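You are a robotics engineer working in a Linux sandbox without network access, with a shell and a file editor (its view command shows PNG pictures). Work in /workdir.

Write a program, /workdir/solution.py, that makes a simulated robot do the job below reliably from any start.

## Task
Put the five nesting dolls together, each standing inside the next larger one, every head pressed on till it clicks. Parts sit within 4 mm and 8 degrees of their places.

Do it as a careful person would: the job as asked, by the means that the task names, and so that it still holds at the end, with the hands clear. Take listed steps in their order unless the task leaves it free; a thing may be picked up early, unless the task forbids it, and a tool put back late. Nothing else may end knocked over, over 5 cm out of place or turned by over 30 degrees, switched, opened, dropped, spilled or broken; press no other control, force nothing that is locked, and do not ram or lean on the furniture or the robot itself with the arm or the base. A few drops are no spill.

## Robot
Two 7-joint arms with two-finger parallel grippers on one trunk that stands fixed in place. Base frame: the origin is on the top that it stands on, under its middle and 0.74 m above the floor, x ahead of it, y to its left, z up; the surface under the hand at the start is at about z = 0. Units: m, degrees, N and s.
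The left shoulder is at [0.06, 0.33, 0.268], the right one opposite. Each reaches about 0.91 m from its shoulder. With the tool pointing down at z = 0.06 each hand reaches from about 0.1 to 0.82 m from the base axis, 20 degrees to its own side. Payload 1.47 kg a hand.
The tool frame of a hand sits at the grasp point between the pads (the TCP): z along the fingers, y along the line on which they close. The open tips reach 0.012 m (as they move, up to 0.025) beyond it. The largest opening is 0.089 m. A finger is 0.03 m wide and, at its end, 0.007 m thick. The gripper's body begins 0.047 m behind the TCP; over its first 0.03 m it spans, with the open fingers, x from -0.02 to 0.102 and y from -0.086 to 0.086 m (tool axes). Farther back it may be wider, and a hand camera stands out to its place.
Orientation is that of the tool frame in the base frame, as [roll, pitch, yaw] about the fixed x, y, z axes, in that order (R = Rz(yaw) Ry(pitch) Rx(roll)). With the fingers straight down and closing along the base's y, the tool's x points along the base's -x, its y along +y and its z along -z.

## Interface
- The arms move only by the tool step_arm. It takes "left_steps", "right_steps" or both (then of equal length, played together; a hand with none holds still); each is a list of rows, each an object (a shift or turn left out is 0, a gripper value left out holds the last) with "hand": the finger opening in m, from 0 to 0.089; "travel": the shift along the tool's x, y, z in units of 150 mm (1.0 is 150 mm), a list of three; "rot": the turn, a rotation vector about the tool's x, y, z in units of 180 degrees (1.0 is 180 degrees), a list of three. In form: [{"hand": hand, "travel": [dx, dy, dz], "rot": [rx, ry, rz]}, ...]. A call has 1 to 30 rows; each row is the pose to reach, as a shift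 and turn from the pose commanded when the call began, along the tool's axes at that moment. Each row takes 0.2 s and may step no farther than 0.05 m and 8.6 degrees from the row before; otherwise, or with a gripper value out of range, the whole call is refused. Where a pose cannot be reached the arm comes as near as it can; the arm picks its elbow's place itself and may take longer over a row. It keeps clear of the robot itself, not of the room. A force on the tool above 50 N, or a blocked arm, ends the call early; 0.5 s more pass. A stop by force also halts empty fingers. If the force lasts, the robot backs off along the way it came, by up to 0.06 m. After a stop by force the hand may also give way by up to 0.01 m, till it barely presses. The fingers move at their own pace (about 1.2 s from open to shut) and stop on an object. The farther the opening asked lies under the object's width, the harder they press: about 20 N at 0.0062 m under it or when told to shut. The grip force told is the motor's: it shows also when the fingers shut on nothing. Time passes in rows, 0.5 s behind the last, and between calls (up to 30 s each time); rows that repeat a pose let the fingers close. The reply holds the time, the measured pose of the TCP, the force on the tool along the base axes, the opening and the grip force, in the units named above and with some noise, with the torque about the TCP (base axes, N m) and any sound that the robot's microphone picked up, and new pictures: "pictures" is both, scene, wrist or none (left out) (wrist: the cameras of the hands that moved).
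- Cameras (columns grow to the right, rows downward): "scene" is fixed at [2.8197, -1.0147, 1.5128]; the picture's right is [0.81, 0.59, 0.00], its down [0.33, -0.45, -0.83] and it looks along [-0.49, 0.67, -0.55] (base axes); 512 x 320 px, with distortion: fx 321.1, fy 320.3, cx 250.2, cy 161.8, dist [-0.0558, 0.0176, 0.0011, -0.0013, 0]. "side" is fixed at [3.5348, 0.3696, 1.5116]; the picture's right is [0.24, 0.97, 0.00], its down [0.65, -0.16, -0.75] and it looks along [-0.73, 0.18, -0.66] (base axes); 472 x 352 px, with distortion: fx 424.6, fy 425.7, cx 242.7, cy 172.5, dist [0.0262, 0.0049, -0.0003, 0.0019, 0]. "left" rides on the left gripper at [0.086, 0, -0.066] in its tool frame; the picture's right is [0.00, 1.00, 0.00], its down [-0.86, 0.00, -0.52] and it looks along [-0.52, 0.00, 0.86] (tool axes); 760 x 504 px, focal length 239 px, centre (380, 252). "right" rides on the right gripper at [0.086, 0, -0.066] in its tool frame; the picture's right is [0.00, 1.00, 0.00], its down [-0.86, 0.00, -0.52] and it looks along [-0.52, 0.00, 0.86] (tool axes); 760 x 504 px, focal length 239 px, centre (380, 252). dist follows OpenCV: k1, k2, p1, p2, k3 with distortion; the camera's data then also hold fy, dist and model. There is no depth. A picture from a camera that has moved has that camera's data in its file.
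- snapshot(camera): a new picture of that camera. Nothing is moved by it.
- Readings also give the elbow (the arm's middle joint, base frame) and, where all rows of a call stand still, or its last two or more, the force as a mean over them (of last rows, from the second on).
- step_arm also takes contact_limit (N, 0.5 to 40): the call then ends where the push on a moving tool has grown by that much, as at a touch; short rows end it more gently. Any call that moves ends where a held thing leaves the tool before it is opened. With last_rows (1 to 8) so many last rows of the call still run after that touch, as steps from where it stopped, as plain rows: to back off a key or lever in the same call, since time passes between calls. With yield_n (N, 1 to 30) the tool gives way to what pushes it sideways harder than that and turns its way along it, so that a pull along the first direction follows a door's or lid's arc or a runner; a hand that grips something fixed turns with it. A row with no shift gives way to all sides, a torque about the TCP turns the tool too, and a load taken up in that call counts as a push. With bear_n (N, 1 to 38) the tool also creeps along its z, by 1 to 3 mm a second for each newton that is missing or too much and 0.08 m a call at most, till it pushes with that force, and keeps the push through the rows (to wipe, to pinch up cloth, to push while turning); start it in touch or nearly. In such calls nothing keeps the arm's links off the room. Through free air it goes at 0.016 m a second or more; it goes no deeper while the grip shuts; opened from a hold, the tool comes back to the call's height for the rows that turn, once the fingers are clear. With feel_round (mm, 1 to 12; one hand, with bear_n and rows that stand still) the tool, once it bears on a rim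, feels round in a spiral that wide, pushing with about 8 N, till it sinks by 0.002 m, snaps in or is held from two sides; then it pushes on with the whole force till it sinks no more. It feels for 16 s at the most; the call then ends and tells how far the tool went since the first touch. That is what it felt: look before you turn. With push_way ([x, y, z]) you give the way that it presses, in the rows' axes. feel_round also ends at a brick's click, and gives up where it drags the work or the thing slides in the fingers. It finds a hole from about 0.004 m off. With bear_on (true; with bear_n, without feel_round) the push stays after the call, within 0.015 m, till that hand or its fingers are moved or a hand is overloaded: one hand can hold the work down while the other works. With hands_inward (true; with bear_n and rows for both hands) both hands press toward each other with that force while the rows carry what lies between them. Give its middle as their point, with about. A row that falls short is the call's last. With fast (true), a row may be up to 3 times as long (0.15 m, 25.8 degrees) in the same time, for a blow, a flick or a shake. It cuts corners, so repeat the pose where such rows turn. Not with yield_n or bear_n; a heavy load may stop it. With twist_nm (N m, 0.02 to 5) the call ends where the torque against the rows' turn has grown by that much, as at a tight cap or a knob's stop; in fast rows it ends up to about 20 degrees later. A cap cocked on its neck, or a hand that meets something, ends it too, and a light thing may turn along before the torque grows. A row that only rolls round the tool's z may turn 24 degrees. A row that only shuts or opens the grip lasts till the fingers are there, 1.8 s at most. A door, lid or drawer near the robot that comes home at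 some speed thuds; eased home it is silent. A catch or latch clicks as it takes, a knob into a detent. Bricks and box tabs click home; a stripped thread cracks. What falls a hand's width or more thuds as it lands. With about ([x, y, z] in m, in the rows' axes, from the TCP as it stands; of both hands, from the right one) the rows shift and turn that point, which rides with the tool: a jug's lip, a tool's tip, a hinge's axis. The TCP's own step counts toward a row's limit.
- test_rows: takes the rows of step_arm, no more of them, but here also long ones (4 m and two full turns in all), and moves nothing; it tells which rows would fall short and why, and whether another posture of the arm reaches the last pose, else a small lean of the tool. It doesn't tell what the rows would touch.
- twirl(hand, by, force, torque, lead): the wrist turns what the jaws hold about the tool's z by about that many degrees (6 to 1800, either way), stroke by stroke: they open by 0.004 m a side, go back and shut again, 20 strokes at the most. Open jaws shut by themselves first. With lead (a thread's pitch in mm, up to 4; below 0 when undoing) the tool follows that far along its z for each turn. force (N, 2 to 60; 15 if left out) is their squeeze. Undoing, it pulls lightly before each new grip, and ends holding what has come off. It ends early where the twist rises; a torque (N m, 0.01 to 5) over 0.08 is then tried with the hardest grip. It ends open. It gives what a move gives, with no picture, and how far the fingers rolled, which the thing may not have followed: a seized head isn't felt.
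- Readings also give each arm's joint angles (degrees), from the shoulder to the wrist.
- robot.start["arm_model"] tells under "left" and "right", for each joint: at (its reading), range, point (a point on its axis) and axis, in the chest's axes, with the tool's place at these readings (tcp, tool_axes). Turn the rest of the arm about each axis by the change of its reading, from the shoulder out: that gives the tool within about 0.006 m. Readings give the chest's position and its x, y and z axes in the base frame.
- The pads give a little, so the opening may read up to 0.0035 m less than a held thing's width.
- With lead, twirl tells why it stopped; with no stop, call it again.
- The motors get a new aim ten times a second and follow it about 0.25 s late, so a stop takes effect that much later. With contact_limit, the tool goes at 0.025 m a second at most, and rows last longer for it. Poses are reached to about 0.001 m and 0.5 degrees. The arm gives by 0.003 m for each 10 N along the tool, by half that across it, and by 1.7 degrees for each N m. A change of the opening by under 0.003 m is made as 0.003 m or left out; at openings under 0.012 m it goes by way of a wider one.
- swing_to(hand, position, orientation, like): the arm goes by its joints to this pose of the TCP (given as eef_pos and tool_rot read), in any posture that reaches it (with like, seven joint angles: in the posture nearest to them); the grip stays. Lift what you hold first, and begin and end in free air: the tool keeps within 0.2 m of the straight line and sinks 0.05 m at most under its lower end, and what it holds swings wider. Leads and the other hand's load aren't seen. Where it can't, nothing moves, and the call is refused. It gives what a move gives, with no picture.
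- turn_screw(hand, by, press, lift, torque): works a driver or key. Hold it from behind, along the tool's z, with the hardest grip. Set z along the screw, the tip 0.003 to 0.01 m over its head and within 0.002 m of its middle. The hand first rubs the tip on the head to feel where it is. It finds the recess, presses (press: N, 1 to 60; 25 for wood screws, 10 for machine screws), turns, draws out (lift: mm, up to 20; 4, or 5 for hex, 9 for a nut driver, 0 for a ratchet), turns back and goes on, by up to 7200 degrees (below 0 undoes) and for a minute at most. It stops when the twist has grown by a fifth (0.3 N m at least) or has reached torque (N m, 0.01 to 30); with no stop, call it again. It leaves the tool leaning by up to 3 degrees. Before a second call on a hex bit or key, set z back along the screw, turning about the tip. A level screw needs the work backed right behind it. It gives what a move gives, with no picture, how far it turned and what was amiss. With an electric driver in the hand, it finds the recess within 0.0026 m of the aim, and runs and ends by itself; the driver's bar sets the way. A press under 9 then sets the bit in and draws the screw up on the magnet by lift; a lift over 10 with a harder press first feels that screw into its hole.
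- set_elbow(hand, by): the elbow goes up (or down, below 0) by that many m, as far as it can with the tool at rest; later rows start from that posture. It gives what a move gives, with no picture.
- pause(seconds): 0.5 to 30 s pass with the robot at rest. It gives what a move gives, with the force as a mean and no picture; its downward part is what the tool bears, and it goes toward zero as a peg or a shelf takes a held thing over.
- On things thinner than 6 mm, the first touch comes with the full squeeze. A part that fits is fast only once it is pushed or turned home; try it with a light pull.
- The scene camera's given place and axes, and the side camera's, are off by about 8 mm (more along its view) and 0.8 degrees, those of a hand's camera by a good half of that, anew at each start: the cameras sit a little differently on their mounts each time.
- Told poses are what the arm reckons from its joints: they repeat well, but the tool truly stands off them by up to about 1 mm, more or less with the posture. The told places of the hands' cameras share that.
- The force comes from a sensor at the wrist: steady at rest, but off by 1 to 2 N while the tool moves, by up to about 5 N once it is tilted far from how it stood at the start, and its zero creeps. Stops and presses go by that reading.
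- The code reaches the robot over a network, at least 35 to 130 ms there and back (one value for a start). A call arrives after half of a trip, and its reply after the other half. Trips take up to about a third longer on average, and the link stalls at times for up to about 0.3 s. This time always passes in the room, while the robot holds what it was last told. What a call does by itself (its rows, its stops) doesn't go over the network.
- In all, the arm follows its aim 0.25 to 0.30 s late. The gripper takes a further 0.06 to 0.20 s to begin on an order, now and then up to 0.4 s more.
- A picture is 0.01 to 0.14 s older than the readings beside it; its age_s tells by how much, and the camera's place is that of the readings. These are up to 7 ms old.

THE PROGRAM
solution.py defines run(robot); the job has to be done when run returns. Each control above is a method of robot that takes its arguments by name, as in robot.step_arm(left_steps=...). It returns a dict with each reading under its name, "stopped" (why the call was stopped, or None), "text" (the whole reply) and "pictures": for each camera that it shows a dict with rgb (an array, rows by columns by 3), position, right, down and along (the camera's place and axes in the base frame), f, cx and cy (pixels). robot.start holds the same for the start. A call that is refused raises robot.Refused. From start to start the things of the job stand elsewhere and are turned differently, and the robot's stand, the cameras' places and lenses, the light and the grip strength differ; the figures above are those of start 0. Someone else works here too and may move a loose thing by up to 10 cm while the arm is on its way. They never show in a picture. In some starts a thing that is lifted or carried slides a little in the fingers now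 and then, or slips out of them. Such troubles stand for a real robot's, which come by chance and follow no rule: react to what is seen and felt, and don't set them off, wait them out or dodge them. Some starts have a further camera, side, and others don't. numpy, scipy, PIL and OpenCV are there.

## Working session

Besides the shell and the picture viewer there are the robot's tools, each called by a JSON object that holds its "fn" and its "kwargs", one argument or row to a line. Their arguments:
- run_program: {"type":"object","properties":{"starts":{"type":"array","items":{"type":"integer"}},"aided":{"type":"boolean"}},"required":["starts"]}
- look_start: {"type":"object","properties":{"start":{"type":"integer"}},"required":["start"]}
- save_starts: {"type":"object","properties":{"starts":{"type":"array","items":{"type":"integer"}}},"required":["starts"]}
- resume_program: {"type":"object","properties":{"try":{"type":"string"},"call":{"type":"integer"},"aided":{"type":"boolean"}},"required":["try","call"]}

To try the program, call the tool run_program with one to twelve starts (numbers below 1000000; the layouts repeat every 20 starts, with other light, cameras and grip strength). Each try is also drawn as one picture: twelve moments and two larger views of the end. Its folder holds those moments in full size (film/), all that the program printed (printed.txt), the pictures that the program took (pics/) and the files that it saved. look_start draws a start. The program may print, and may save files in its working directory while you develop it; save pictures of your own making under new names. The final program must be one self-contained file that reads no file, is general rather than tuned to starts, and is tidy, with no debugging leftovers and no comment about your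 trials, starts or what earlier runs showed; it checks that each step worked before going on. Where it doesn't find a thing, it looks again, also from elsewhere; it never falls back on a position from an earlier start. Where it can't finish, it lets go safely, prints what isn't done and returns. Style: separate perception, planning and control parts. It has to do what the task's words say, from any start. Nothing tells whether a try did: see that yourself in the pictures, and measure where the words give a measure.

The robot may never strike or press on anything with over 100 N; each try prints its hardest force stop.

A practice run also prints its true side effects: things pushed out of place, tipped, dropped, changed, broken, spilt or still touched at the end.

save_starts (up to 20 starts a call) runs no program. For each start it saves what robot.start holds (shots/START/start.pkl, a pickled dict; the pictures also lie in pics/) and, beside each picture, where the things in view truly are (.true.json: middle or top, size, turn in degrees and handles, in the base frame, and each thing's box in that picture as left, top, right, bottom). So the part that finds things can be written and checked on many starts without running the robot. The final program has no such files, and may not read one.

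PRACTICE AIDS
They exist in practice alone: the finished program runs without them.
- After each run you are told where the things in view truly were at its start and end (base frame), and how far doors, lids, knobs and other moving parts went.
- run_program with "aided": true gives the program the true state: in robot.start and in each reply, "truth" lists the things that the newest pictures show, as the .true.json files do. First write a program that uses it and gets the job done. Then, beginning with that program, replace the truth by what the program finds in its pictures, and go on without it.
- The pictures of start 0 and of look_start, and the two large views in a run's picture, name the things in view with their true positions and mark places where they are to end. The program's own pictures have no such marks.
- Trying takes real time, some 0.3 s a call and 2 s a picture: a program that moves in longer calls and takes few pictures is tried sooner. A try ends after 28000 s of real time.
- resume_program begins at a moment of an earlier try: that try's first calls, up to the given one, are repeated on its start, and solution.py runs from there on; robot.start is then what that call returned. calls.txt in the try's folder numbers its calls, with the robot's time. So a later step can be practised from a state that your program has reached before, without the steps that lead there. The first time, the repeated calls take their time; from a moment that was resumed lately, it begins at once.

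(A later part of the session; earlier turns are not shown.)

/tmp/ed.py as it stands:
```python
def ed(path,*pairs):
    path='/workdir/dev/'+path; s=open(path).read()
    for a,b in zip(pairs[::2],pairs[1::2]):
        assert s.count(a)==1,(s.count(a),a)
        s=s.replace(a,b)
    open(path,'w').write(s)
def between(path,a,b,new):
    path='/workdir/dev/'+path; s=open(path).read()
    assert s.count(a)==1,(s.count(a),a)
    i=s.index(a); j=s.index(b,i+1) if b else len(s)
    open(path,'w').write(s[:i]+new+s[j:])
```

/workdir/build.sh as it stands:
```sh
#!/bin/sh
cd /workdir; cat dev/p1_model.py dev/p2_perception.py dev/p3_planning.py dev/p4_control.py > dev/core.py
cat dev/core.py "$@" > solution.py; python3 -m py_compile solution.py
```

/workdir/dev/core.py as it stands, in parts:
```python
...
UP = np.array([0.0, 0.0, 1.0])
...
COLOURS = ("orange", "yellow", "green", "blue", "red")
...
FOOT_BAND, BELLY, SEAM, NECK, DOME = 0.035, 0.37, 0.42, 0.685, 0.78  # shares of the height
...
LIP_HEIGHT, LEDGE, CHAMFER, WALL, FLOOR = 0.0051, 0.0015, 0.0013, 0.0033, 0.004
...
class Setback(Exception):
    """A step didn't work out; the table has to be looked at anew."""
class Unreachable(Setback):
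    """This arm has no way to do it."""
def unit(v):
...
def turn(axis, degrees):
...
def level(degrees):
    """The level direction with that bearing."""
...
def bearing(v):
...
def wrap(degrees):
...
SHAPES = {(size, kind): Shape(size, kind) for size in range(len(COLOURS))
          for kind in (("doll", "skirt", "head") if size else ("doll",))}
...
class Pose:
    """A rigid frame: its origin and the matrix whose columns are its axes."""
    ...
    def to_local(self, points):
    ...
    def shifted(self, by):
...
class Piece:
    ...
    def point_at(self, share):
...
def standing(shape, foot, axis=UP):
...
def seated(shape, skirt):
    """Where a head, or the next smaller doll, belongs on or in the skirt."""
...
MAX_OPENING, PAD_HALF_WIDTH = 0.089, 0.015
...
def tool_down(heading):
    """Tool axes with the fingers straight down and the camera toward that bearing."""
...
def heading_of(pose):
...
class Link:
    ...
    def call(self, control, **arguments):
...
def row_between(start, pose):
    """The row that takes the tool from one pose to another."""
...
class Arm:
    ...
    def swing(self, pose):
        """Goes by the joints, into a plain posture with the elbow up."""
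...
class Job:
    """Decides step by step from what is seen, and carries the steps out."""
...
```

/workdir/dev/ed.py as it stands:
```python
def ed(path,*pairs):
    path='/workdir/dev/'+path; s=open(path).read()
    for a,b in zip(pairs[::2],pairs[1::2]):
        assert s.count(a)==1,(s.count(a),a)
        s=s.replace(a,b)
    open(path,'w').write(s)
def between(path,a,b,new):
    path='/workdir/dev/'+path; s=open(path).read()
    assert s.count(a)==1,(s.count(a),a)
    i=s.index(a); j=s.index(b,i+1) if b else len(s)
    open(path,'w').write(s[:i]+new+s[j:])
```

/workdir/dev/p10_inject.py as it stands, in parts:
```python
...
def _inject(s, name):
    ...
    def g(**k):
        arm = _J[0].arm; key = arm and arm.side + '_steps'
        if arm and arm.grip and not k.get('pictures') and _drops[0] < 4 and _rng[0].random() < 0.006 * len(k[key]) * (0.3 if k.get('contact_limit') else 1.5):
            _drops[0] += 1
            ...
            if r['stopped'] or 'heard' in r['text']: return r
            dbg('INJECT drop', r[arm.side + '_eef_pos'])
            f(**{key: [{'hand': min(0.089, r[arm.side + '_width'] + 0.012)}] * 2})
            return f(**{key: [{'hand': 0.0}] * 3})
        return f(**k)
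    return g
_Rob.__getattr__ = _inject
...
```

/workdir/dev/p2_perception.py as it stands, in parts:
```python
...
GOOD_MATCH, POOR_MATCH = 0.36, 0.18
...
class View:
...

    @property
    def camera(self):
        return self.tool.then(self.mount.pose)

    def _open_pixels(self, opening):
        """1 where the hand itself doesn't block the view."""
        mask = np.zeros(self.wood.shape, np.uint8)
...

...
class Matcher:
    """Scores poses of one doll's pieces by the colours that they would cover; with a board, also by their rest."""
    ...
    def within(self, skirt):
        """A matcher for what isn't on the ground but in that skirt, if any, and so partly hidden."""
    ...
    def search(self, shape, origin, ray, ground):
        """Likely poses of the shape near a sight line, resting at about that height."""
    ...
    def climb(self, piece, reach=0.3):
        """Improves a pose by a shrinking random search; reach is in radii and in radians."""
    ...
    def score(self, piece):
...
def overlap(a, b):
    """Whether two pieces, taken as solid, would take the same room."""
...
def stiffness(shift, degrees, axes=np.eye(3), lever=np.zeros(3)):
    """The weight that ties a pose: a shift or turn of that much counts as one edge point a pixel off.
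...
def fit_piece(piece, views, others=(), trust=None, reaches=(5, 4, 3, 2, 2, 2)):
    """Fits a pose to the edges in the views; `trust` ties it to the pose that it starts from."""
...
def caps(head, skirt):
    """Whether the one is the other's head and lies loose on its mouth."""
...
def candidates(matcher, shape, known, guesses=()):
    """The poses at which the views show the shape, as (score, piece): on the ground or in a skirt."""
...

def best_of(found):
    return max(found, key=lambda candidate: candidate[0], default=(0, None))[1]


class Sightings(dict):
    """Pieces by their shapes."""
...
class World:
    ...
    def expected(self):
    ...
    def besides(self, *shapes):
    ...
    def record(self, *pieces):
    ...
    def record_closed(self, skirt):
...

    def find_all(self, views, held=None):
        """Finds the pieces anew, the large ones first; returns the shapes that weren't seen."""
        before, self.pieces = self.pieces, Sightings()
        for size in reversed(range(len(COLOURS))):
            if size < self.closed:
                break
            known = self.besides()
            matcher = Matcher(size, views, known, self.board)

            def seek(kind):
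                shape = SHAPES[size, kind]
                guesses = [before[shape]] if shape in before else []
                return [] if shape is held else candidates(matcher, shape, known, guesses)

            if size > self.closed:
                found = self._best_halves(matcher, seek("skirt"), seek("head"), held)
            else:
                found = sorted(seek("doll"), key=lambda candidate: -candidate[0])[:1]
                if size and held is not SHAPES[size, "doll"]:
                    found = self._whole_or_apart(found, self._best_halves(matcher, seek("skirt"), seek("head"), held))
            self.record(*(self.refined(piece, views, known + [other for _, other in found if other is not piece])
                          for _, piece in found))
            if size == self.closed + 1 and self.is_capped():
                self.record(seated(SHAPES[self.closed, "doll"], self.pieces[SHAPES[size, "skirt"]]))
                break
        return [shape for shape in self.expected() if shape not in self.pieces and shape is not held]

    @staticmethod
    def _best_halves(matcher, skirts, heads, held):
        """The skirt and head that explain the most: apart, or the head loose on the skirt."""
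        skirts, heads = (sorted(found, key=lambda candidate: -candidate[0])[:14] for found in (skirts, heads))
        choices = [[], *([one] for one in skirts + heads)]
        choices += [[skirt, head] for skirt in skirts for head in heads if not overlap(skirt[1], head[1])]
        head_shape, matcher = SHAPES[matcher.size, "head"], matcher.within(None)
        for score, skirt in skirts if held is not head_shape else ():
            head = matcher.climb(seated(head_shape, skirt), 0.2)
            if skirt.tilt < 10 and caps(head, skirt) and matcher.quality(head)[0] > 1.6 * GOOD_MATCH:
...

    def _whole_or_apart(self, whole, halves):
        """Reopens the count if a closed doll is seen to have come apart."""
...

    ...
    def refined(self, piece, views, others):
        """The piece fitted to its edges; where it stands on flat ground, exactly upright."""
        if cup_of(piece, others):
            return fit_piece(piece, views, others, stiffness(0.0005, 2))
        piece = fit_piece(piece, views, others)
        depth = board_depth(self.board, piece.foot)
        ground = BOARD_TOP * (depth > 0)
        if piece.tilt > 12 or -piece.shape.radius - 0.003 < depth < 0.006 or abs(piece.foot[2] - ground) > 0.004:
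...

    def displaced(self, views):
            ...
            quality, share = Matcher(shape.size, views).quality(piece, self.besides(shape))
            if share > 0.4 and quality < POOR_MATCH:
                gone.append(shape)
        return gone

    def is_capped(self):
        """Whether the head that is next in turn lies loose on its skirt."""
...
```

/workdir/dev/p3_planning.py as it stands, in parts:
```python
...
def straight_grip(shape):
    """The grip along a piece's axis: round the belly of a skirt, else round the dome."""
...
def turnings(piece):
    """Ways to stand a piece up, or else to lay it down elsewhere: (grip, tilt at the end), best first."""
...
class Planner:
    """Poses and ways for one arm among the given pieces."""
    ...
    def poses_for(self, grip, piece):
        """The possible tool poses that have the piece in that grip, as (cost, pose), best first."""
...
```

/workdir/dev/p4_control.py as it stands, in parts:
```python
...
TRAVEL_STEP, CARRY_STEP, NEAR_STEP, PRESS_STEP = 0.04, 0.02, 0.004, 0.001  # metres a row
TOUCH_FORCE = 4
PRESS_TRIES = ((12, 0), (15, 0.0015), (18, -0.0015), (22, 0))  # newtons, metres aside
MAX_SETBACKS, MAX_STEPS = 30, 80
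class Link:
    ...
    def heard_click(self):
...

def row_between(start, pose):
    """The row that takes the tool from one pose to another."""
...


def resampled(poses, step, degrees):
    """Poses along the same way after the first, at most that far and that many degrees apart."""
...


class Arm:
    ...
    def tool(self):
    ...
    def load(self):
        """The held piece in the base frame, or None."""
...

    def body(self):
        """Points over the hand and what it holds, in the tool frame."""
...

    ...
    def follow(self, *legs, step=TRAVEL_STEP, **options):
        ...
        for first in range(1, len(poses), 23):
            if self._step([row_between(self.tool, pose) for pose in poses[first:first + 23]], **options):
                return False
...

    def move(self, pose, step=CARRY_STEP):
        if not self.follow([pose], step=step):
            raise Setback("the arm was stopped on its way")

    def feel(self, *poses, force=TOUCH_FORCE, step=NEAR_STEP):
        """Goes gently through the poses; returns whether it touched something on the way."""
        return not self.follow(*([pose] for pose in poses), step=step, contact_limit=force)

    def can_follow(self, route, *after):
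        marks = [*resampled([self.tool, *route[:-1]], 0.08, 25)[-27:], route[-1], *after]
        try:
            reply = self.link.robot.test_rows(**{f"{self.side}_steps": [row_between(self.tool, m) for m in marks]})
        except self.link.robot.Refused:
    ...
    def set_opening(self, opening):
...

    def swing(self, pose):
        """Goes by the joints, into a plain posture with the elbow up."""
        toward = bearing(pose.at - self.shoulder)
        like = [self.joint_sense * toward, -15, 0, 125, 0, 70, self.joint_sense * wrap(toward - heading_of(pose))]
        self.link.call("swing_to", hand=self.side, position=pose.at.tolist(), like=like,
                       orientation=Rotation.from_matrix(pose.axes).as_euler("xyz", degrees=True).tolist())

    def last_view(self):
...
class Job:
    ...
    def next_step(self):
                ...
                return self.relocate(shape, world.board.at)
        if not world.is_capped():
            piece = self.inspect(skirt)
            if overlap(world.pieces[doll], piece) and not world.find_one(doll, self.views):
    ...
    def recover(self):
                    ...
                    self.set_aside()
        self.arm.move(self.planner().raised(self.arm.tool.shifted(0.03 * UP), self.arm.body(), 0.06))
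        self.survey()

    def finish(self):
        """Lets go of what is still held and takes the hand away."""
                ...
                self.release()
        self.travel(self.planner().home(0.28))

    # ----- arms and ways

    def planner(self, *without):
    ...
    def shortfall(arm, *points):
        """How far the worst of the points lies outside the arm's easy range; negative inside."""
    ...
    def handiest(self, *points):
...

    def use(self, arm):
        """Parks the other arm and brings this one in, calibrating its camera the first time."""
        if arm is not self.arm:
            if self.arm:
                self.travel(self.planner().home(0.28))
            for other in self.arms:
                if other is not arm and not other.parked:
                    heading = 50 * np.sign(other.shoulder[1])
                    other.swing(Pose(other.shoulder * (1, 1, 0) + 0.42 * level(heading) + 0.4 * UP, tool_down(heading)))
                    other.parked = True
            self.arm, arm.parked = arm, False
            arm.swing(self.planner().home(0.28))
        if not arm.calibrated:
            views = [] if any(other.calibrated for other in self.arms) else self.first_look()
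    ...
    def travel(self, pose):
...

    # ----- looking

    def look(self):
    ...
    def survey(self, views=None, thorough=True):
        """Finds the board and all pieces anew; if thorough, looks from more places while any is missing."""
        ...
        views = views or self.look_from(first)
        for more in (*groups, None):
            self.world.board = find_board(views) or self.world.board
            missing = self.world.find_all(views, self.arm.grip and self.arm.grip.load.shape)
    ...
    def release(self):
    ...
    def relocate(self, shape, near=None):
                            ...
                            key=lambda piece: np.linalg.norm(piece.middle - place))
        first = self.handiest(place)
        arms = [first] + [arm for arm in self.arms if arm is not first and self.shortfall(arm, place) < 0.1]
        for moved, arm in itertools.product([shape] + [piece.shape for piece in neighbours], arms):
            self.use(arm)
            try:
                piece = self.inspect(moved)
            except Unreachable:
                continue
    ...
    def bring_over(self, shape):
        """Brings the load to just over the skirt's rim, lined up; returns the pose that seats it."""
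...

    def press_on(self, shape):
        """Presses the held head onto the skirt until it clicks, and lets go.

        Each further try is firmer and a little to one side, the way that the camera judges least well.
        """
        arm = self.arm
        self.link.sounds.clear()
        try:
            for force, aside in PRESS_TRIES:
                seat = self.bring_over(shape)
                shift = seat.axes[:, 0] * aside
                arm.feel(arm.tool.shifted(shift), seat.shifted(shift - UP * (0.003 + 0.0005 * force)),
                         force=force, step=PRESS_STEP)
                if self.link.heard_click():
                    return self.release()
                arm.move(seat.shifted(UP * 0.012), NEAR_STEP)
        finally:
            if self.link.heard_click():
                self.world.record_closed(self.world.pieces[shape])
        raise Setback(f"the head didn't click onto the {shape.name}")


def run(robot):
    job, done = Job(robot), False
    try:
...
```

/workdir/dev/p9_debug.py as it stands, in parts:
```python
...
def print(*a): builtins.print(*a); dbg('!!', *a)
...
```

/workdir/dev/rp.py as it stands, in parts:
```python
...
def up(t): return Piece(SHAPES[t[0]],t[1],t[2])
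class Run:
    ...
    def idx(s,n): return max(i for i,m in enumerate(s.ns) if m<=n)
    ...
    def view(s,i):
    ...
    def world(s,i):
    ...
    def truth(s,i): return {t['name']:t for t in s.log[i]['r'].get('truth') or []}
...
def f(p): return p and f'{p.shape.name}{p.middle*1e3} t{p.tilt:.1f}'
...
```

View /workdir/v/a.png

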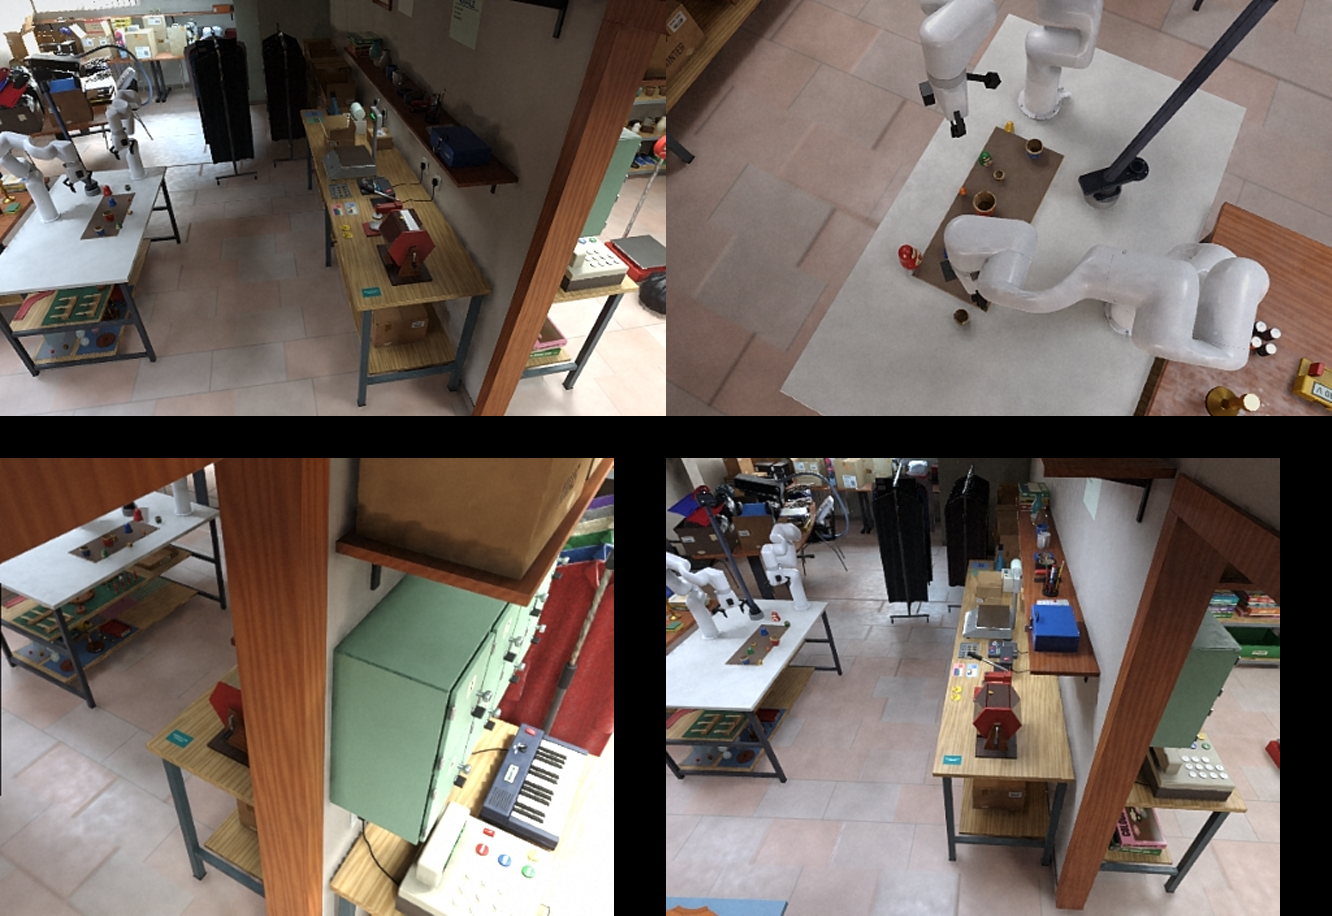

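```bash
cd /workdir && cat > dev/x_park.py <<'EOF'
def run(robot):
    job=Job(robot); L,R=job.arms
    for work,park in ((L,R),(R,L)):
        s=np.sign(park.shoulder[1])
        work.swing(Pose(np.array([0.4,-s*0.2,0.3]),tool_down(s*30)))
        for extra in (0,50,100,-100):
            heading=50*s
            pose=Pose(park.shoulder*(1,1,0)+0.47*level(heading)+0.4*UP,tool_down(heading))
            r=job.link.call("swing_to",hand=park.side,position=pose.at.tolist(),like=[heading+s*extra,0,-s*extra,90,0,90,0],orientation=Rotation.from_matrix(pose.axes).as_euler("xyz",degrees=True).tolist())
            print(park.side,extra,r[park.side+'_joint angles'])
            work.swing(Pose(np.array([0.3,s*0.05,0.25]),tool_down(s*60)))
            for xy in ((0.136,0.174),(0.17,0.275),(0.1,0.2),(0.2,0.2)):
                out=''
                for h in (0,60,120):
                    for z in (0.05,0.1,0.15,0.2):
                        t=robot.test_rows(**{work.side+'_steps':[row_between(work.tool,Pose(np.array([xy[0],s*xy[1],z]),tool_down(s*h)))]})['text']
                        out+='.' if 'fall short' not in t else 'A' if 'other arm' in t else 'x'
                    out+=' '
                print('   ',xy,out)
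        work.swing(Pose(np.array([0.4,-s*0.3,0.3]),tool_down(0)))
EOF
./build.sh dev/x_park.py
```

```text
(no output)
```

{"fn": "run_program", "kwargs": {
  "starts": [57],
  "aided": true
}}

```text
start 57: the program ran to its end; ended at 82 s after 404 calls; force stops 0; side effects: none; picture: runs/014_start57/film.png
truly, at the start (base frame, m): red doll skirt middle [0.322, -0.054, 0.036], turned 175.0 degrees; blue doll skirt middle [0.136, -0.174, 0.029], turned 148.0 degrees; green doll skirt middle [0.471, 0.21, 0.017], turned 99.0 degrees; yellow doll skirt middle [0.255, -0.131, 0.02], turned -140.0 degrees; orange baby doll middle [0.364, -0.119, 0.022], turned 10.0 degrees; yellow doll head middle [0.172, -0.275, 0.017], turned -87.0 degrees; green doll head middle [0.274, -0.196, 0.027], turned -168.0 degrees; blue doll head middle [0.442, 0.039, 0.034], turned 171.0 degrees; red doll head middle [0.555, 0.014, 0.039], turned -112.0 degrees; brown work board middle [0.308, -0.039, 0.004], turned 45.0 degrees
truly, at the end (base frame, m): red doll skirt middle [0.322, -0.054, 0.036], turned 175.0 degrees; blue doll skirt middle [0.136, -0.174, 0.029], turned 148.0 degrees; green doll skirt middle [0.471, 0.21, 0.017], turned 99.0 degrees; yellow doll skirt middle [0.255, -0.131, 0.02], turned -140.0 degrees; orange baby doll middle [0.364, -0.119, 0.022], turned 10.0 degrees; yellow doll head middle [0.172, -0.275, 0.017], turned -87.0 degrees; green doll head middle [0.274, -0.196, 0.027], turned -168.0 degrees; blue doll head middle [0.442, 0.039, 0.034], turned 171.0 degrees; red doll head middle [0.555, 0.014, 0.039], turned -112.0 degrees; book middle [0.085, 0.724, 0.126], turned 48.0 degrees; brown work board middle [0.308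, -0.039, 0.004], turned 45.0 degrees; book middle [0.088, 0.72, 0.102], turned 43.0 degrees
right 0 [-37.4, 0.3, -12.5, 88.3, -0.2, 91.5, 0.1]
    (0.136, 0.174) .AAA ..AA .AAA 
    (0.17, 0.275) AAAA AAAA AAAA 
    (0.1, 0.2) AAAA AAAA AAAA 
    (0.2, 0.2) .... ..AA ..AA 
right 50 [-37.3, 0.2, -12.5, 88.3, -0.3, 91.5, 0.1]
    (0.136, 0.174) .AAA .AAA .AAA 
    (0.17, 0.275) AAAA AAAA AAAA 
    (0.1, 0.2) AAAA AAAA AAAA 
    (0.2, 0.2) .... ..AA ..AA 
right 100 [-142.2, -3.1, 89.8, 88.5, 2.9, 91.4, -2.5]
    (0.136, 0.174) .... .... .AAA 
    (0.17, 0.275) .... xAAA xAAA 
    (0.1, 0.2) xAAA .... xAAA 
    (0.2, 0.2) .... .... .... 
right -100 [45.6, -2.0, -93.9, 88.4, -2.0, 91.4, 1.5]
    (0.136, 0.174) .... .... .A.A 
    (0.17, 0.275) ..AA xAAA xAAA 
    (0.1, 0.2) xAAA ...A xAAA 
    (0.2, 0.2) .... .... .... 
left 0 [-7.3, 0.6, -43.1, 88.0, 0.4, 91.7, -0.6]
    (0.136, 0.174) .... .AAA ..AA 
    (0.17, 0.275) .AAA xAAA xAAA 
    (0.1, 0.2) AAAA AAAA xAAA 
    (0.2, 0.2) .... .... .... 
left 50 [57.2, -36.9, -74.4, 86.0, -36.2, 102.5, 27.6]
    (0.136, 0.174) .... .... .A.. 
    (0.17, 0.275) .AAA xAAA xAAA 
    (0.1, 0.2) xAAA ...A xAAA 
    (0.2, 0.2) .... .... .... 
left 100 [86.9, -0.5, -136.6, 88.1, -0.3, 91.7, 0.1]
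    (0.136, 0.174) .... .... .AAA 
    (0.17, 0.275) ..AA xAAA xAAA 
    (0.1, 0.2) xAAA .... xAAA 
    (0.2, 0.2) .... .... .... 
left -100 [86.6, 0.1, -136.5, 88.8, -0.2, 91.0, -0.1]
    (0.136, 0.174) .... .... .A.A 
    (0.17, 0.275) ..AA xAAA xAAA 
    (0.1, 0.2) xAAA .... AAAA 
    (0.2, 0.2) .... .... ....
```

```bash
cd /workdir && cat > /tmp/e.py <<'EOF'
from ed import *
between('p2_perception.py','    def find_all(self','    def _whole_or_apart','''    def find_all(self, views, held=None):
        """Finds the pieces anew, the large ones first; returns the shapes that weren't seen."""
        before, self.pieces = self.pieces, Sightings()
        for size in reversed(range(len(COLOURS))):
            if size < self.closed:
                break
            known = self.besides()
            found = [piece for _, piece in self._find_doll(Matcher(size, views, known, self.board), before, held)]
            self.record(*(self.refined(piece, views, known + [other for other in found if other is not piece])
                          for piece in found))
            if size == self.closed + 1 and self.is_capped():
                self.record(seated(SHAPES[self.closed, "doll"], self.pieces[SHAPES[size, "skirt"]]))
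                break
        return [shape for shape in self.expected() if shape not in self.pieces and shape is not held]

    def _find_doll(self, matcher, before, held):
        """The pieces of one doll that explain the most of its colour, as (score, piece)."""
        skirt, head, doll = (SHAPES.get((matcher.size, kind)) for kind in ("skirt", "head", "doll"))

        def seek(shape):
            guesses = [before[shape]] if shape in before else []
            found = [] if shape in (held, None) else candidates(matcher, shape, self.besides(), guesses)
            return sorted(found, key=lambda candidate: -candidate[0])[:14]

        if held is doll:
            return []
        skirts, heads = seek(skirt), seek(head)
        choices = [[], *([one] for one in skirts + heads)]
        choices += [[one, other] for one in skirts for other in heads if not overlap(one[1], other[1])]
        if matcher.size == self.closed + 1 and held is None and skirt in before:
            feet = [before[skirt].foot] + [whole.foot for _, whole in seek(doll)[:1] if whole.tilt < 15]
            choices += [capped(matcher, standing(skirt, foot)) for foot in feet]
        halves = max(choices, key=lambda choice: sum(score for score, _ in choice))
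        return halves if matcher.size > self.closed else self._whole_or_apart(seek(doll)[:1], halves)

''')
ed('p2_perception.py','''def best_of(found):''','''def capped(matcher, skirt):
    """The skirt and its head, as (score, piece), if the views show the head lying loose on it."""
    matcher = matcher.within(None)
    head = matcher.climb(seated(SHAPES[matcher.size, "head"], skirt), 0.2)
    quality, share = matcher.quality(head)
    if caps(head, skirt) and quality > 2 * GOOD_MATCH and share > 0.3:
        return [(matcher.score(head) / 2, skirt), (matcher.score(head), head)]
    return []


def best_of(found):''',
'''            if share > 0.4 and quality < POOR_MATCH:
''','''            if share > 0.4 and quality < POOR_MATCH and not any(caps(other, piece) for other in self.besides()):
''')
between('p4_control.py','def row_between','def resampled','''def rows_to(poses, start):
    """The rows that take the tool from the start through the poses, without a jump at half a turn."""
    rows, last = [], np.zeros(3)
    for pose in poses:
        spin = Rotation.from_matrix(start.axes.T @ pose.axes).as_rotvec() / np.pi
        last = min(spin, spin - 2 * unit(spin), key=lambda option: np.linalg.norm(option - last))
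        rows.append({"travel": (start.to_local(pose.at) / 0.15).tolist(), "rot": last.tolist()})
    return rows


''')
ed('p4_control.py','[row_between(self.tool, pose) for pose in poses[first:first + 23]]','rows_to(poses[first:first + 23], self.tool)',
'''        marks = [*resampled([self.tool, *route[:-1]], 0.08, 25)[-27:], route[-1], *after]
''','''        marks = [route[0], *resampled(route[:-1], 0.08, 25)[-26:], route[-1], *after]
''','[row_between(self.tool, m) for m in marks]','rows_to(marks, self.tool)',
'''    def swing(self, pose):
        """Goes by the joints, into a plain posture with the elbow up."""
        toward = bearing(pose.at - self.shoulder)
        like = [self.joint_sense * toward, -15, 0, 125, 0, 70, self.joint_sense * wrap(toward - heading_of(pose))]
        self.link.call("swing_to", hand=self.side, position=pose.at.tolist(), like=like,
                       orientation=Rotation.from_matrix(pose.axes).as_euler("xyz", degrees=True).tolist())
''','''    def swing(self, pose, posture=None):
        """Goes by the joints: into the given posture, or else a plain one with the elbow up."""
        toward = bearing(pose.at - self.shoulder)
        plain = [self.joint_sense * toward, -15, 0, 125, 0, 70, self.joint_sense * wrap(toward - heading_of(pose))]
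        self.link.call("swing_to", hand=self.side, position=pose.at.tolist(), like=posture or plain,
                       orientation=Rotation.from_matrix(pose.axes).as_euler("xyz", degrees=True).tolist())
        self.parked = False

    def park(self):
        """Swings aside, with the bulge of the shoulder turned away from the other arm's work."""
        if not self.parked:
            heading = 50 * np.sign(self.shoulder[1])
            pose = Pose(self.shoulder * (1, 1, 0) + 0.47 * level(heading) + 0.4 * UP, tool_down(heading))
            self.swing(pose)
            with contextlib.suppress(Unreachable):
                self.swing(pose, [-145, 0, 95, 90, 0, 90, 0])
            self.parked = True
''','''    def body(self):''','''    @property
    def askew(self):
        """Whether the elbow has wandered far round to one side."""
        return abs(self.link.readings[f"{self.side}_joint angles"][2]) > 60

    def body(self):''',
'''            if self.arm:
                self.travel(self.planner().home(0.28))
            for other in self.arms:
                if other is not arm and not other.parked:
                    heading = 50 * np.sign(other.shoulder[1])
                    other.swing(Pose(other.shoulder * (1, 1, 0) + 0.42 * level(heading) + 0.4 * UP, tool_down(heading)))
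                    other.parked = True
            self.arm, arm.parked = arm, False
            arm.swing(self.planner().home(0.28))
''','''            if self.arm:
                self.go_home()
            for other in self.arms:
                if other is not arm:
                    other.park()
            self.arm = arm
            arm.swing(self.planner().home(HOME_HEIGHT))
        elif arm.askew:
            self.go_home()
''','''    def use(self, arm):''','''    def go_home(self):
        """Takes the hand up and away, and the arm into its plain posture."""
        home = self.planner().home(HOME_HEIGHT)
        with contextlib.suppress(Unreachable):
            self.travel(home)
        self.arm.swing(home)

    def use(self, arm):''',
'''        self.travel(self.planner().home(0.28))

    # ----- arms''','''        self.go_home()

    # ----- arms''',
'''self.arm.body(), 0.06))
        self.survey()''','''self.arm.body(), 0.06))
        self.arm.set_opening(MAX_OPENING)
        self.go_home()
        self.survey()''',
'''            raise Setback("the arm was stopped on its way")

    # ----- looking''','''            raise Setback("the arm was stopped on its way")
        if np.linalg.norm(arm.tool.at - pose.at) > 0.005 or np.linalg.norm(arm.tool.axes - pose.axes) > 0.1:
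            raise Unreachable("the arm fell short of a pose")

    # ----- looking''',
'''        for more in (*groups, None):
''','''        if not views:
            raise Unreachable("the arm can't get over the board")
        for more in (*groups, None):
''',
'TOUCH_FORCE = 4\n','HOME_HEIGHT, TOUCH_FORCE = 0.28, 4\n',
'''        if not world.is_capped():
            piece''','''        if world.is_capped():
            if self.link.heard_click():
                return world.record_closed(world.pieces[skirt])
        else:
            piece''',
'''        first = self.handiest(place)
        arms = [first] + [arm for arm in self.arms if arm is not first and self.shortfall(arm, place) < 0.1]
        for moved, arm in itertools.product([shape] + [piece.shape for piece in neighbours], arms):
''','''        first = self.handiest(place)
        arms = [first] + [arm for arm in self.arms if arm is not first and self.shortfall(arm, place) < 0.1]
        tries = list(itertools.product([shape] + [piece.shape for piece in neighbours], arms))
        if neighbours and self.planner(shape).is_hemmed_in(self.world.pieces[shape]):
            tries.sort(key=lambda entry: entry[1] is not first)
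        for moved, arm in tries:
''')
ed('p3_planning.py','''    # ----- looking
''','''    def is_hemmed_in(self, piece):
        """Whether it is only the other pieces that keep the hand from this one."""
        def can_grasp(planner):
            return any(planner.poses_for(grip, piece) for grip in grips)

        if self.poses_for(straight_grip(piece.shape), piece):
            return False
        grips = [straight_grip(piece.shape)] + [grip for grip, _ in turnings(piece)]
        return not can_grasp(self) and can_grasp(Planner(self.shoulder, self.shoulders, self.board, []))

    # ----- looking
''')
between('p4_control.py','    def press_on(self','def run(robot)','''    def press_on(self, shape):
        """Presses the held head onto the skirt until it clicks, and lets go.

        Each further try is firmer and a little to one side, the way that the camera judges least well.
        """
        arm, skirt = self.arm, self.world.pieces[shape]
        over_lip = np.linalg.norm(arm.load.foot - skirt.point_at(SEAM)) < LIP_HEIGHT and arm.load.tilt < 6
        self.link.sounds.clear()
        try:
            for force, aside in PRESS_TRIES:
                seat, over_lip = arm.tool if over_lip else self.bring_over(shape), False
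                shift = seat.axes[:, 0] * aside
                arm.feel(arm.tool.shifted(shift), seat.shifted(shift - UP * (0.003 + 0.0005 * force)),
                         force=force, step=PRESS_STEP)
                if self.link.heard_click():
                    return self.release()
                arm.move(seat.shifted(UP * 0.012), NEAR_STEP)
        finally:
            if self.link.heard_click():
                self.world.record_closed(self.world.pieces.get(shape, skirt))
        raise Setback(f"the head didn't click onto the {shape.name}")


''')
EOF
./py /tmp/e.py; ./build.sh dev/p9_debug.py dev/p10_inject.py; cat > /tmp/a.py <<'EOF'
from rp import *
import re,time
for run,size in (('013_start57',3),('013_start61',2),('013_start65',2),('013_start64',3),('012_start45',1),('012_start50',4)):
    R=Run(run); n=int(re.search(r'head slipped.*\n.*\n#(\d+) survey',open(R.dir+'/log.txt').read())[1])
    i=R.idx(n)+1; vs=[R.view(i+k) for k in range(3)]; w=R.world(i); t=time.time()
    print(run,[s.name for s in w.find_all(vs)],w.is_capped(),[f(p) for p in w.besides() if p.shape.size==size],[R.truth(i).get(COLOURS[size]+' doll '+k,{}).get('centre') for k in ('skirt','head')],time.time()-t)
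EOF
./py /tmp/a.py
```

```text
013_start57 ['red head'] True ['blue skirt[ 134.4 -169.6   13.4] t2.7', 'blue head[ 134.8 -172.8   73.7] t7.4'] [[0.136, -0.174, 0.029], [0.136, -0.174, 0.075]] 1.382106065750122
013_start61 [] True ['green skirt[293.   99.1  23.9] t0.0', 'green head[292.8  98.4  57.7] t3.3'] [[0.294, 0.1, 0.024], [0.293, 0.1, 0.057]] 2.0778729915618896
013_start65 [] False ['green skirt[657.1 177.2  16.5] t0.0', 'green head[511.   98.   22.7] t105.6'] [[0.657, 0.176, 0.017], [0.511, 0.097, 0.022]] 3.5783190727233887
013_start64 [] False ['blue skirt[ 490.8 -301.1   28.7] t0.0', 'blue head[ 444.2 -250.9   34.1] t0.0'] [[0.491, -0.301, 0.029], [0.445, -0.251, 0.034]] 3.5779223442077637
012_start45 [] False ['yellow skirt[292.  -52.2  20. ] t0.0', 'yellow head[264.6  37.5  21.4] t0.0'] [[0.292, -0.052, 0.02], [0.265, 0.038, 0.021]] 4.823477745056152
012_start50 [] False ['red skirt[363.5 103.   35.1] t0.0', 'red head[ 315.8 -150.2   30.6] t101.1'] [[0.364, 0.103, 0.036], [0.315, -0.151, 0.03]] 2.5180416107177734
```

```bash
cd /workdir && cat > /tmp/e.py <<'EOF'
from ed import *
ed('p2_perception.py','''            return fit_piece(piece, views, others, stiffness(0.0005, 2))
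''','''            return fit_piece(piece, views, others, stiffness(0.0005, 2))
        if any(caps(other, piece) for other in others):
            return fit_piece(piece, views, others, stiffness((0.0005, 0.0005, 0.00002), 0.05))
''')
ed('p10_inject.py','''            f(**{key: [{'hand': min(0.089, r[arm.side + '_width'] + 0.012)}] * 2})
            return f(**{key: [{'hand': 0.0}] * 3})
''','''            f(**{key: [{'hand': min(0.089, r[arm.side + '_width'] + 0.012)}] * 2})
            f(**{key: [{'travel': [0, 0, -0.2]}] * 2})
            return f(**{key: [{'hand': 0.0}] * 3})
''','0.006 * len','0.009 * len')
EOF
./py /tmp/e.py; ./build.sh dev/p9_debug.py dev/p10_inject.py
```

```text
(no output)
```

{"fn": "run_program", "kwargs": {
  "starts": [57,61,63,66,67,69],
  "aided": true
}}

```text
start 57: the program ran to its end; ended at 629 s after 435 calls; force stops 0; side effects: none; picture: runs/015_start57/film.png
truly, at the start (base frame, m): red doll skirt middle [0.322, -0.054, 0.036], turned 175.0 degrees; blue doll skirt middle [0.136, -0.174, 0.029], turned 148.0 degrees; green doll skirt middle [0.471, 0.21, 0.017], turned 99.0 degrees; yellow doll skirt middle [0.255, -0.131, 0.02], turned -140.0 degrees; orange baby doll middle [0.364, -0.119, 0.022], turned 10.0 degrees; yellow doll head middle [0.172, -0.275, 0.017], turned -87.0 degrees; green doll head middle [0.274, -0.196, 0.027], turned -168.0 degrees; blue doll head middle [0.442, 0.039, 0.034], turned 171.0 degrees; red doll head middle [0.555, 0.014, 0.039], turned -112.0 degrees; brown work board middle [0.308, -0.039, 0.004], turned 45.0 degrees
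truly, at the end (base frame, m): red doll skirt middle [0.322, -0.055, 0.036], turned 176.0 degrees; blue doll skirt middle [0.322, -0.054, 0.033], turned 149.0 degrees; blue doll head middle [0.322, -0.054, 0.078], turned 154.0 degrees; red doll head middle [0.322, -0.055, 0.095], turned -136.0 degrees; brown work board middle [0.308, -0.039, 0.004], turned 45.0 degrees
Looking again: the orange doll slipped out of the fingers.
Looking again: the yellow doll slipped out of the fingers.
Looking again: the green doll slipped out of the fingers.
Looking again: the blue head slipped out of the fingers.
All five dolls are nested and every head has clicked on.

start 61: the program ran to its end; ended at 1127 s after 788 calls; force stops 0; side effects: none; picture: runs/015_start61/film.png
truly, at the start (base frame, m): red doll skirt middle [0.478, -0.033, 0.034], turned -18.0 degrees; blue doll skirt middle [0.577, -0.263, 0.029], turned -99.0 degrees; green doll skirt middle [0.289, 0.123, 0.024], turned -47.0 degrees; yellow doll skirt middle [0.406, -0.156, 0.02], turned -158.0 degrees; orange baby doll middle [0.528, -0.103, 0.022], turned -112.0 degrees; yellow doll head middle [0.642, -0.195, 0.018], turned -135.0 degrees; green doll head middle [0.477, -0.202, 0.027], turned -155.0 degrees; blue doll head middle [0.293, -0.047, 0.034], turned -87.0 degrees; red doll head middle [0.133, 0.096, 0.036], turned 53.0 degrees; brown work board middle [0.392, -0.117, 0.004], turned 135.0 degrees
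truly, at the end (base frame, m): red doll skirt middle [0.445, -0.066, 0.036], turned -29.0 degrees; blue doll skirt middle [0.445, -0.065, 0.033], turned -70.0 degrees; green doll skirt middle [0.445, -0.064, 0.032], turned -76.0 degrees; green doll head middle [0.445, -0.064, 0.064], turned 176.0 degrees; blue doll head middle [0.445, -0.065, 0.078], turned -103.0 degrees; red doll head middle [0.445, -0.066, 0.095], turned 13.0 degrees; brown work board middle [0.392, -0.117, 0.004], turned 135.0 degrees
Looking again: the yellow head slipped out of the fingers.
Looking again: the yellow head doesn't stay where it was seen.
Looking again: the yellow head slipped out of the fingers.
Looking again: the yellow head doesn't stay where it was seen.
Looking again: the yellow head doesn't sit in the fingers as it should.
Looking again: the yellow head slipped out of the fingers.
Looking again: the yellow doll slipped out of the fingers.
All five dolls are nested and every head has clicked on.

start 63: the program ran to its end; ended at 1195 s after 846 calls; force stops 0; side effects: none; picture: runs/015_start63/film.png
truly, at the start (base frame, m): red doll skirt middle [0.337, -0.015, 0.036], turned -67.0 degrees; blue doll skirt middle [0.413, -0.168, 0.029], turned -114.0 degrees; green doll skirt middle [0.093, 0.14, 0.017], turned 91.0 degrees; yellow doll skirt middle [0.33, 0.114, 0.016], turned 85.0 degrees; orange baby doll middle [0.38, -0.061, 0.022], turned 130.0 degrees; yellow doll head middle [0.36, -0.129, 0.021], turned 41.0 degrees; green doll head middle [0.505, -0.062, 0.025], turned -49.0 degrees; blue doll head middle [0.242, 0.086, 0.034], turned -90.0 degrees; red doll head middle [0.138, 0.053, 0.043], turned 120.0 degrees; brown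 work board middle [0.322, -0.046, 0.004], turned 135.0 degrees
truly, at the end (base frame, m): red doll skirt middle [0.337, -0.015, 0.036], turned -67.0 degrees; blue doll skirt middle [0.413, -0.168, 0.029], turned -114.0 degrees; green doll skirt middle [0.093, 0.14, 0.017], turned 91.0 degrees; yellow doll skirt middle [0.093, 0.139, 0.017], turned 90.0 degrees; orange baby doll middle [0.092, 0.139, 0.023], turned -126.0 degrees; yellow doll head middle [0.093, 0.139, 0.038], turned 114.0 degrees; green doll head middle [0.093, 0.14, 0.05], turned -15.0 degrees; blue doll head middle [0.242, 0.086, 0.034], turned -90.0 degrees; red doll head middle [0.138, 0.053, 0.043], turned 120.0 degrees; brown work board middle [0.322, -0.046, 0.004], turned 135.0 degrees
Looking again: the orange doll slipped out of the fingers.
Looking again: the yellow doll slipped out of the fingers.
Looking again: the green head slipped out of the fingers.
Looking again: the green head doesn't stay where it was seen.
Looking again: the green head doesn't stay where it was seen.
Looking again: the green head doesn't stay where it was seen.
Looking again: the green head doesn't stay where it was seen.
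Looking again: the green head doesn't stay where it was seen.
Looking again: the green head doesn't stay where it was seen.
Looking again: the green head doesn't stay where it was seen.
Looking again: the green head doesn't stay where it was seen.
Looking again: the green head doesn't stay where it was seen.
Looking again: the green head doesn't stay where it was seen.
Not done: the green doll isn't filled and closed, the blue doll isn't filled and closed, the red doll isn't filled and closed.

start 66: the program ran to its end; ended at 758 s after 532 calls; force stops 0; side effects: none; picture: runs/015_start66/film.png
truly, at the start (base frame, m): red doll skirt middle [0.412, -0.1, 0.036], turned 7.0 degrees; blue doll skirt middle [0.456, -0.336, 0.029], turned 135.0 degrees; green doll skirt middle [0.259, 0.071, 0.024], turned 171.0 degrees; yellow doll skirt middle [0.601, -0.204, 0.014], turned -40.0 degrees; orange baby doll middle [0.286, -0.016, 0.022], turned -39.0 degrees; yellow doll head middle [0.551, -0.287, 0.021], turned 119.0 degrees; green doll head middle [0.329, 0.02, 0.027], turned 121.0 degrees; blue doll head middle [0.244, -0.11, 0.034], turned 145.0 degrees; red doll head middle [0.13, 0.011, 0.039], turned -127.0 degrees; brown work board middle [0.357, -0.152, 0.004], turned 135.0 degrees
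truly, at the end (base frame, m): red doll skirt middle [0.413, -0.099, 0.036], turned 7.0 degrees; blue doll skirt middle [0.413, -0.1, 0.033], turned 162.0 degrees; green doll skirt middle [0.413, -0.098, 0.032], turned 144.0 degrees; yellow doll skirt middle [0.413, -0.098, 0.032], turned -50.0 degrees; orange baby doll middle [0.413, -0.098, 0.038], turned -86.0 degrees; yellow doll head middle [0.413, -0.098, 0.053], turned -113.0 degrees; green doll head middle [0.413, -0.098, 0.064], turned 95.0 degrees; blue doll head middle [0.413, -0.1, 0.078], turned 133.0 degrees; red doll head middle [0.413, -0.099, 0.095], turned -112.0 degrees; brown work board middle [0.357, -0.152, 0.004], turned 135.0 degrees
Looking again: the yellow skirt slipped out of the fingers.
Looking again: the yellow head slipped out of the fingers.
Looking again: the yellow head slipped out of the fingers.
Looking again: the yellow doll slipped out of the fingers.
Looking again: the blue head slipped out of the fingers.
All five dolls are nested and every head has clicked on.

start 67: the program ran to its end; ended at 734 s after 489 calls; force stops 0; side effects: none; picture: runs/015_start67/film.png
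truly, at the start (base frame, m): red doll skirt middle [0.316, 0.049, 0.036], turned -17.0 degrees; blue doll skirt middle [0.395, -0.15, 0.029], turned 32.0 degrees; green doll skirt middle [0.202, 0.224, 0.024], turned -100.0 degrees; yellow doll skirt middle [0.261, -0.004, 0.02], turned -156.0 degrees; orange baby doll middle [0.302, 0.174, 0.009], turned 138.0 degrees; yellow doll head middle [0.439, -0.033, 0.021], turned -133.0 degrees; green doll head middle [0.339, -0.096, 0.027], turned 10.0 degrees; blue doll head middle [0.198, 0.076, 0.034], turned 67.0 degrees; red doll head middle [0.06, 0.191, 0.036], turned -126.0 degrees; brown work board middle [0.286, -0.011, 0.004], turned 135.0 degrees
truly, at the end (base frame, m): red doll skirt middle [0.316, 0.049, 0.036], turned -17.0 degrees; blue doll skirt middle [0.317, 0.049, 0.033], turned 62.0 degrees; green doll skirt middle [0.317, 0.049, 0.032], turned -114.0 degrees; yellow doll skirt middle [0.317, 0.049, 0.032], turned -76.0 degrees; orange baby doll middle [0.317, 0.049, 0.038], turned -37.0 degrees; yellow doll head middle [0.317, 0.049, 0.053], turned -38.0 degrees; green doll head middle [0.317, 0.049, 0.064], turned 25.0 degrees; blue doll head middle [0.317, 0.049, 0.078], turned 52.0 degrees; red doll head middle [0.316, 0.049, 0.095], turned 159.0 degrees; brown work board middle [0.286, -0.011, 0.004], turned 135.0 degrees
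Looking again: the orange doll slipped out of the fingers.
Looking again: the green skirt slipped out of the fingers.
Looking again: the yellow doll slipped out of the fingers.
Looking again: the yellow doll slipped out of the fingers.
All five dolls are nested and every head has clicked on.

start 69: the program ran to its end; ended at 1363 s after 937 calls; force stops 0; side effects: none; picture: runs/015_start69/film.png
truly, at the start (base frame, m): red doll skirt middle [0.499, 0.035, 0.036], turned 158.0 degrees; blue doll skirt middle [0.194, -0.067, 0.029], turned 45.0 degrees; green doll skirt middle [0.677, 0.193, 0.017], turned -32.0 degrees; yellow doll skirt middle [0.379, -0.048, 0.02], turned 3.0 degrees; orange baby doll middle [0.343, -0.081, 0.022], turned 97.0 degrees; yellow doll head middle [0.407, -0.13, 0.011], turned 30.0 degrees; green doll head middle [0.203, -0.168, 0.024], turned 145.0 degrees; blue doll head middle [0.431, 0.086, 0.034], turned 62.0 degrees; red doll head middle [0.549, 0.13, 0.043], turned 145.0 degrees; brown work board middle [0.378, 0.032, 0.004], turned 45.0 degrees
truly, at the end (base frame, m): red doll skirt middle [0.499, 0.035, 0.036], turned 158.0 degrees; blue doll skirt middle [0.194, -0.067, 0.029], turned 45.0 degrees; green doll skirt middle [0.195, -0.068, 0.028], turned -92.0 degrees; yellow doll skirt middle [0.196, -0.068, 0.028], turned -27.0 degrees; orange baby doll middle [0.196, -0.068, 0.034], turned 61.0 degrees; yellow doll head middle [0.196, -0.068, 0.049], turned 30.0 degrees; green doll head middle [0.195, -0.068, 0.06], turned 164.0 degrees; blue doll head middle [0.195, -0.067, 0.075], turned 18.0 degrees; red doll head middle [0.549, 0.13, 0.043], turned 145.0 degrees; brown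 work board middle [0.378, 0.032, 0.004], turned 45.0 degrees
Looking again: the yellow doll slipped out of the fingers.
Looking again: the blue head slipped out of the fingers.
Looking again: the blue head doesn't stay where it was seen.
Looking again: the blue head doesn't stay where it was seen.
Looking again: the blue head doesn't stay where it was seen.
Looking again: the blue head doesn't stay where it was seen.
Looking again: the blue head doesn't stay where it was seen.
Looking again: the blue head doesn't stay where it was seen.
Looking again: the blue head doesn't stay where it was seen.
Looking again: the blue head doesn't stay where it was seen.
Looking again: the blue head doesn't stay where it was seen.
Looking again: the blue head doesn't stay where it was seen.
Looking again: the blue head doesn't stay where it was seen.
Not done: the blue doll isn't filled and closed, the red doll isn't filled and closed.
```

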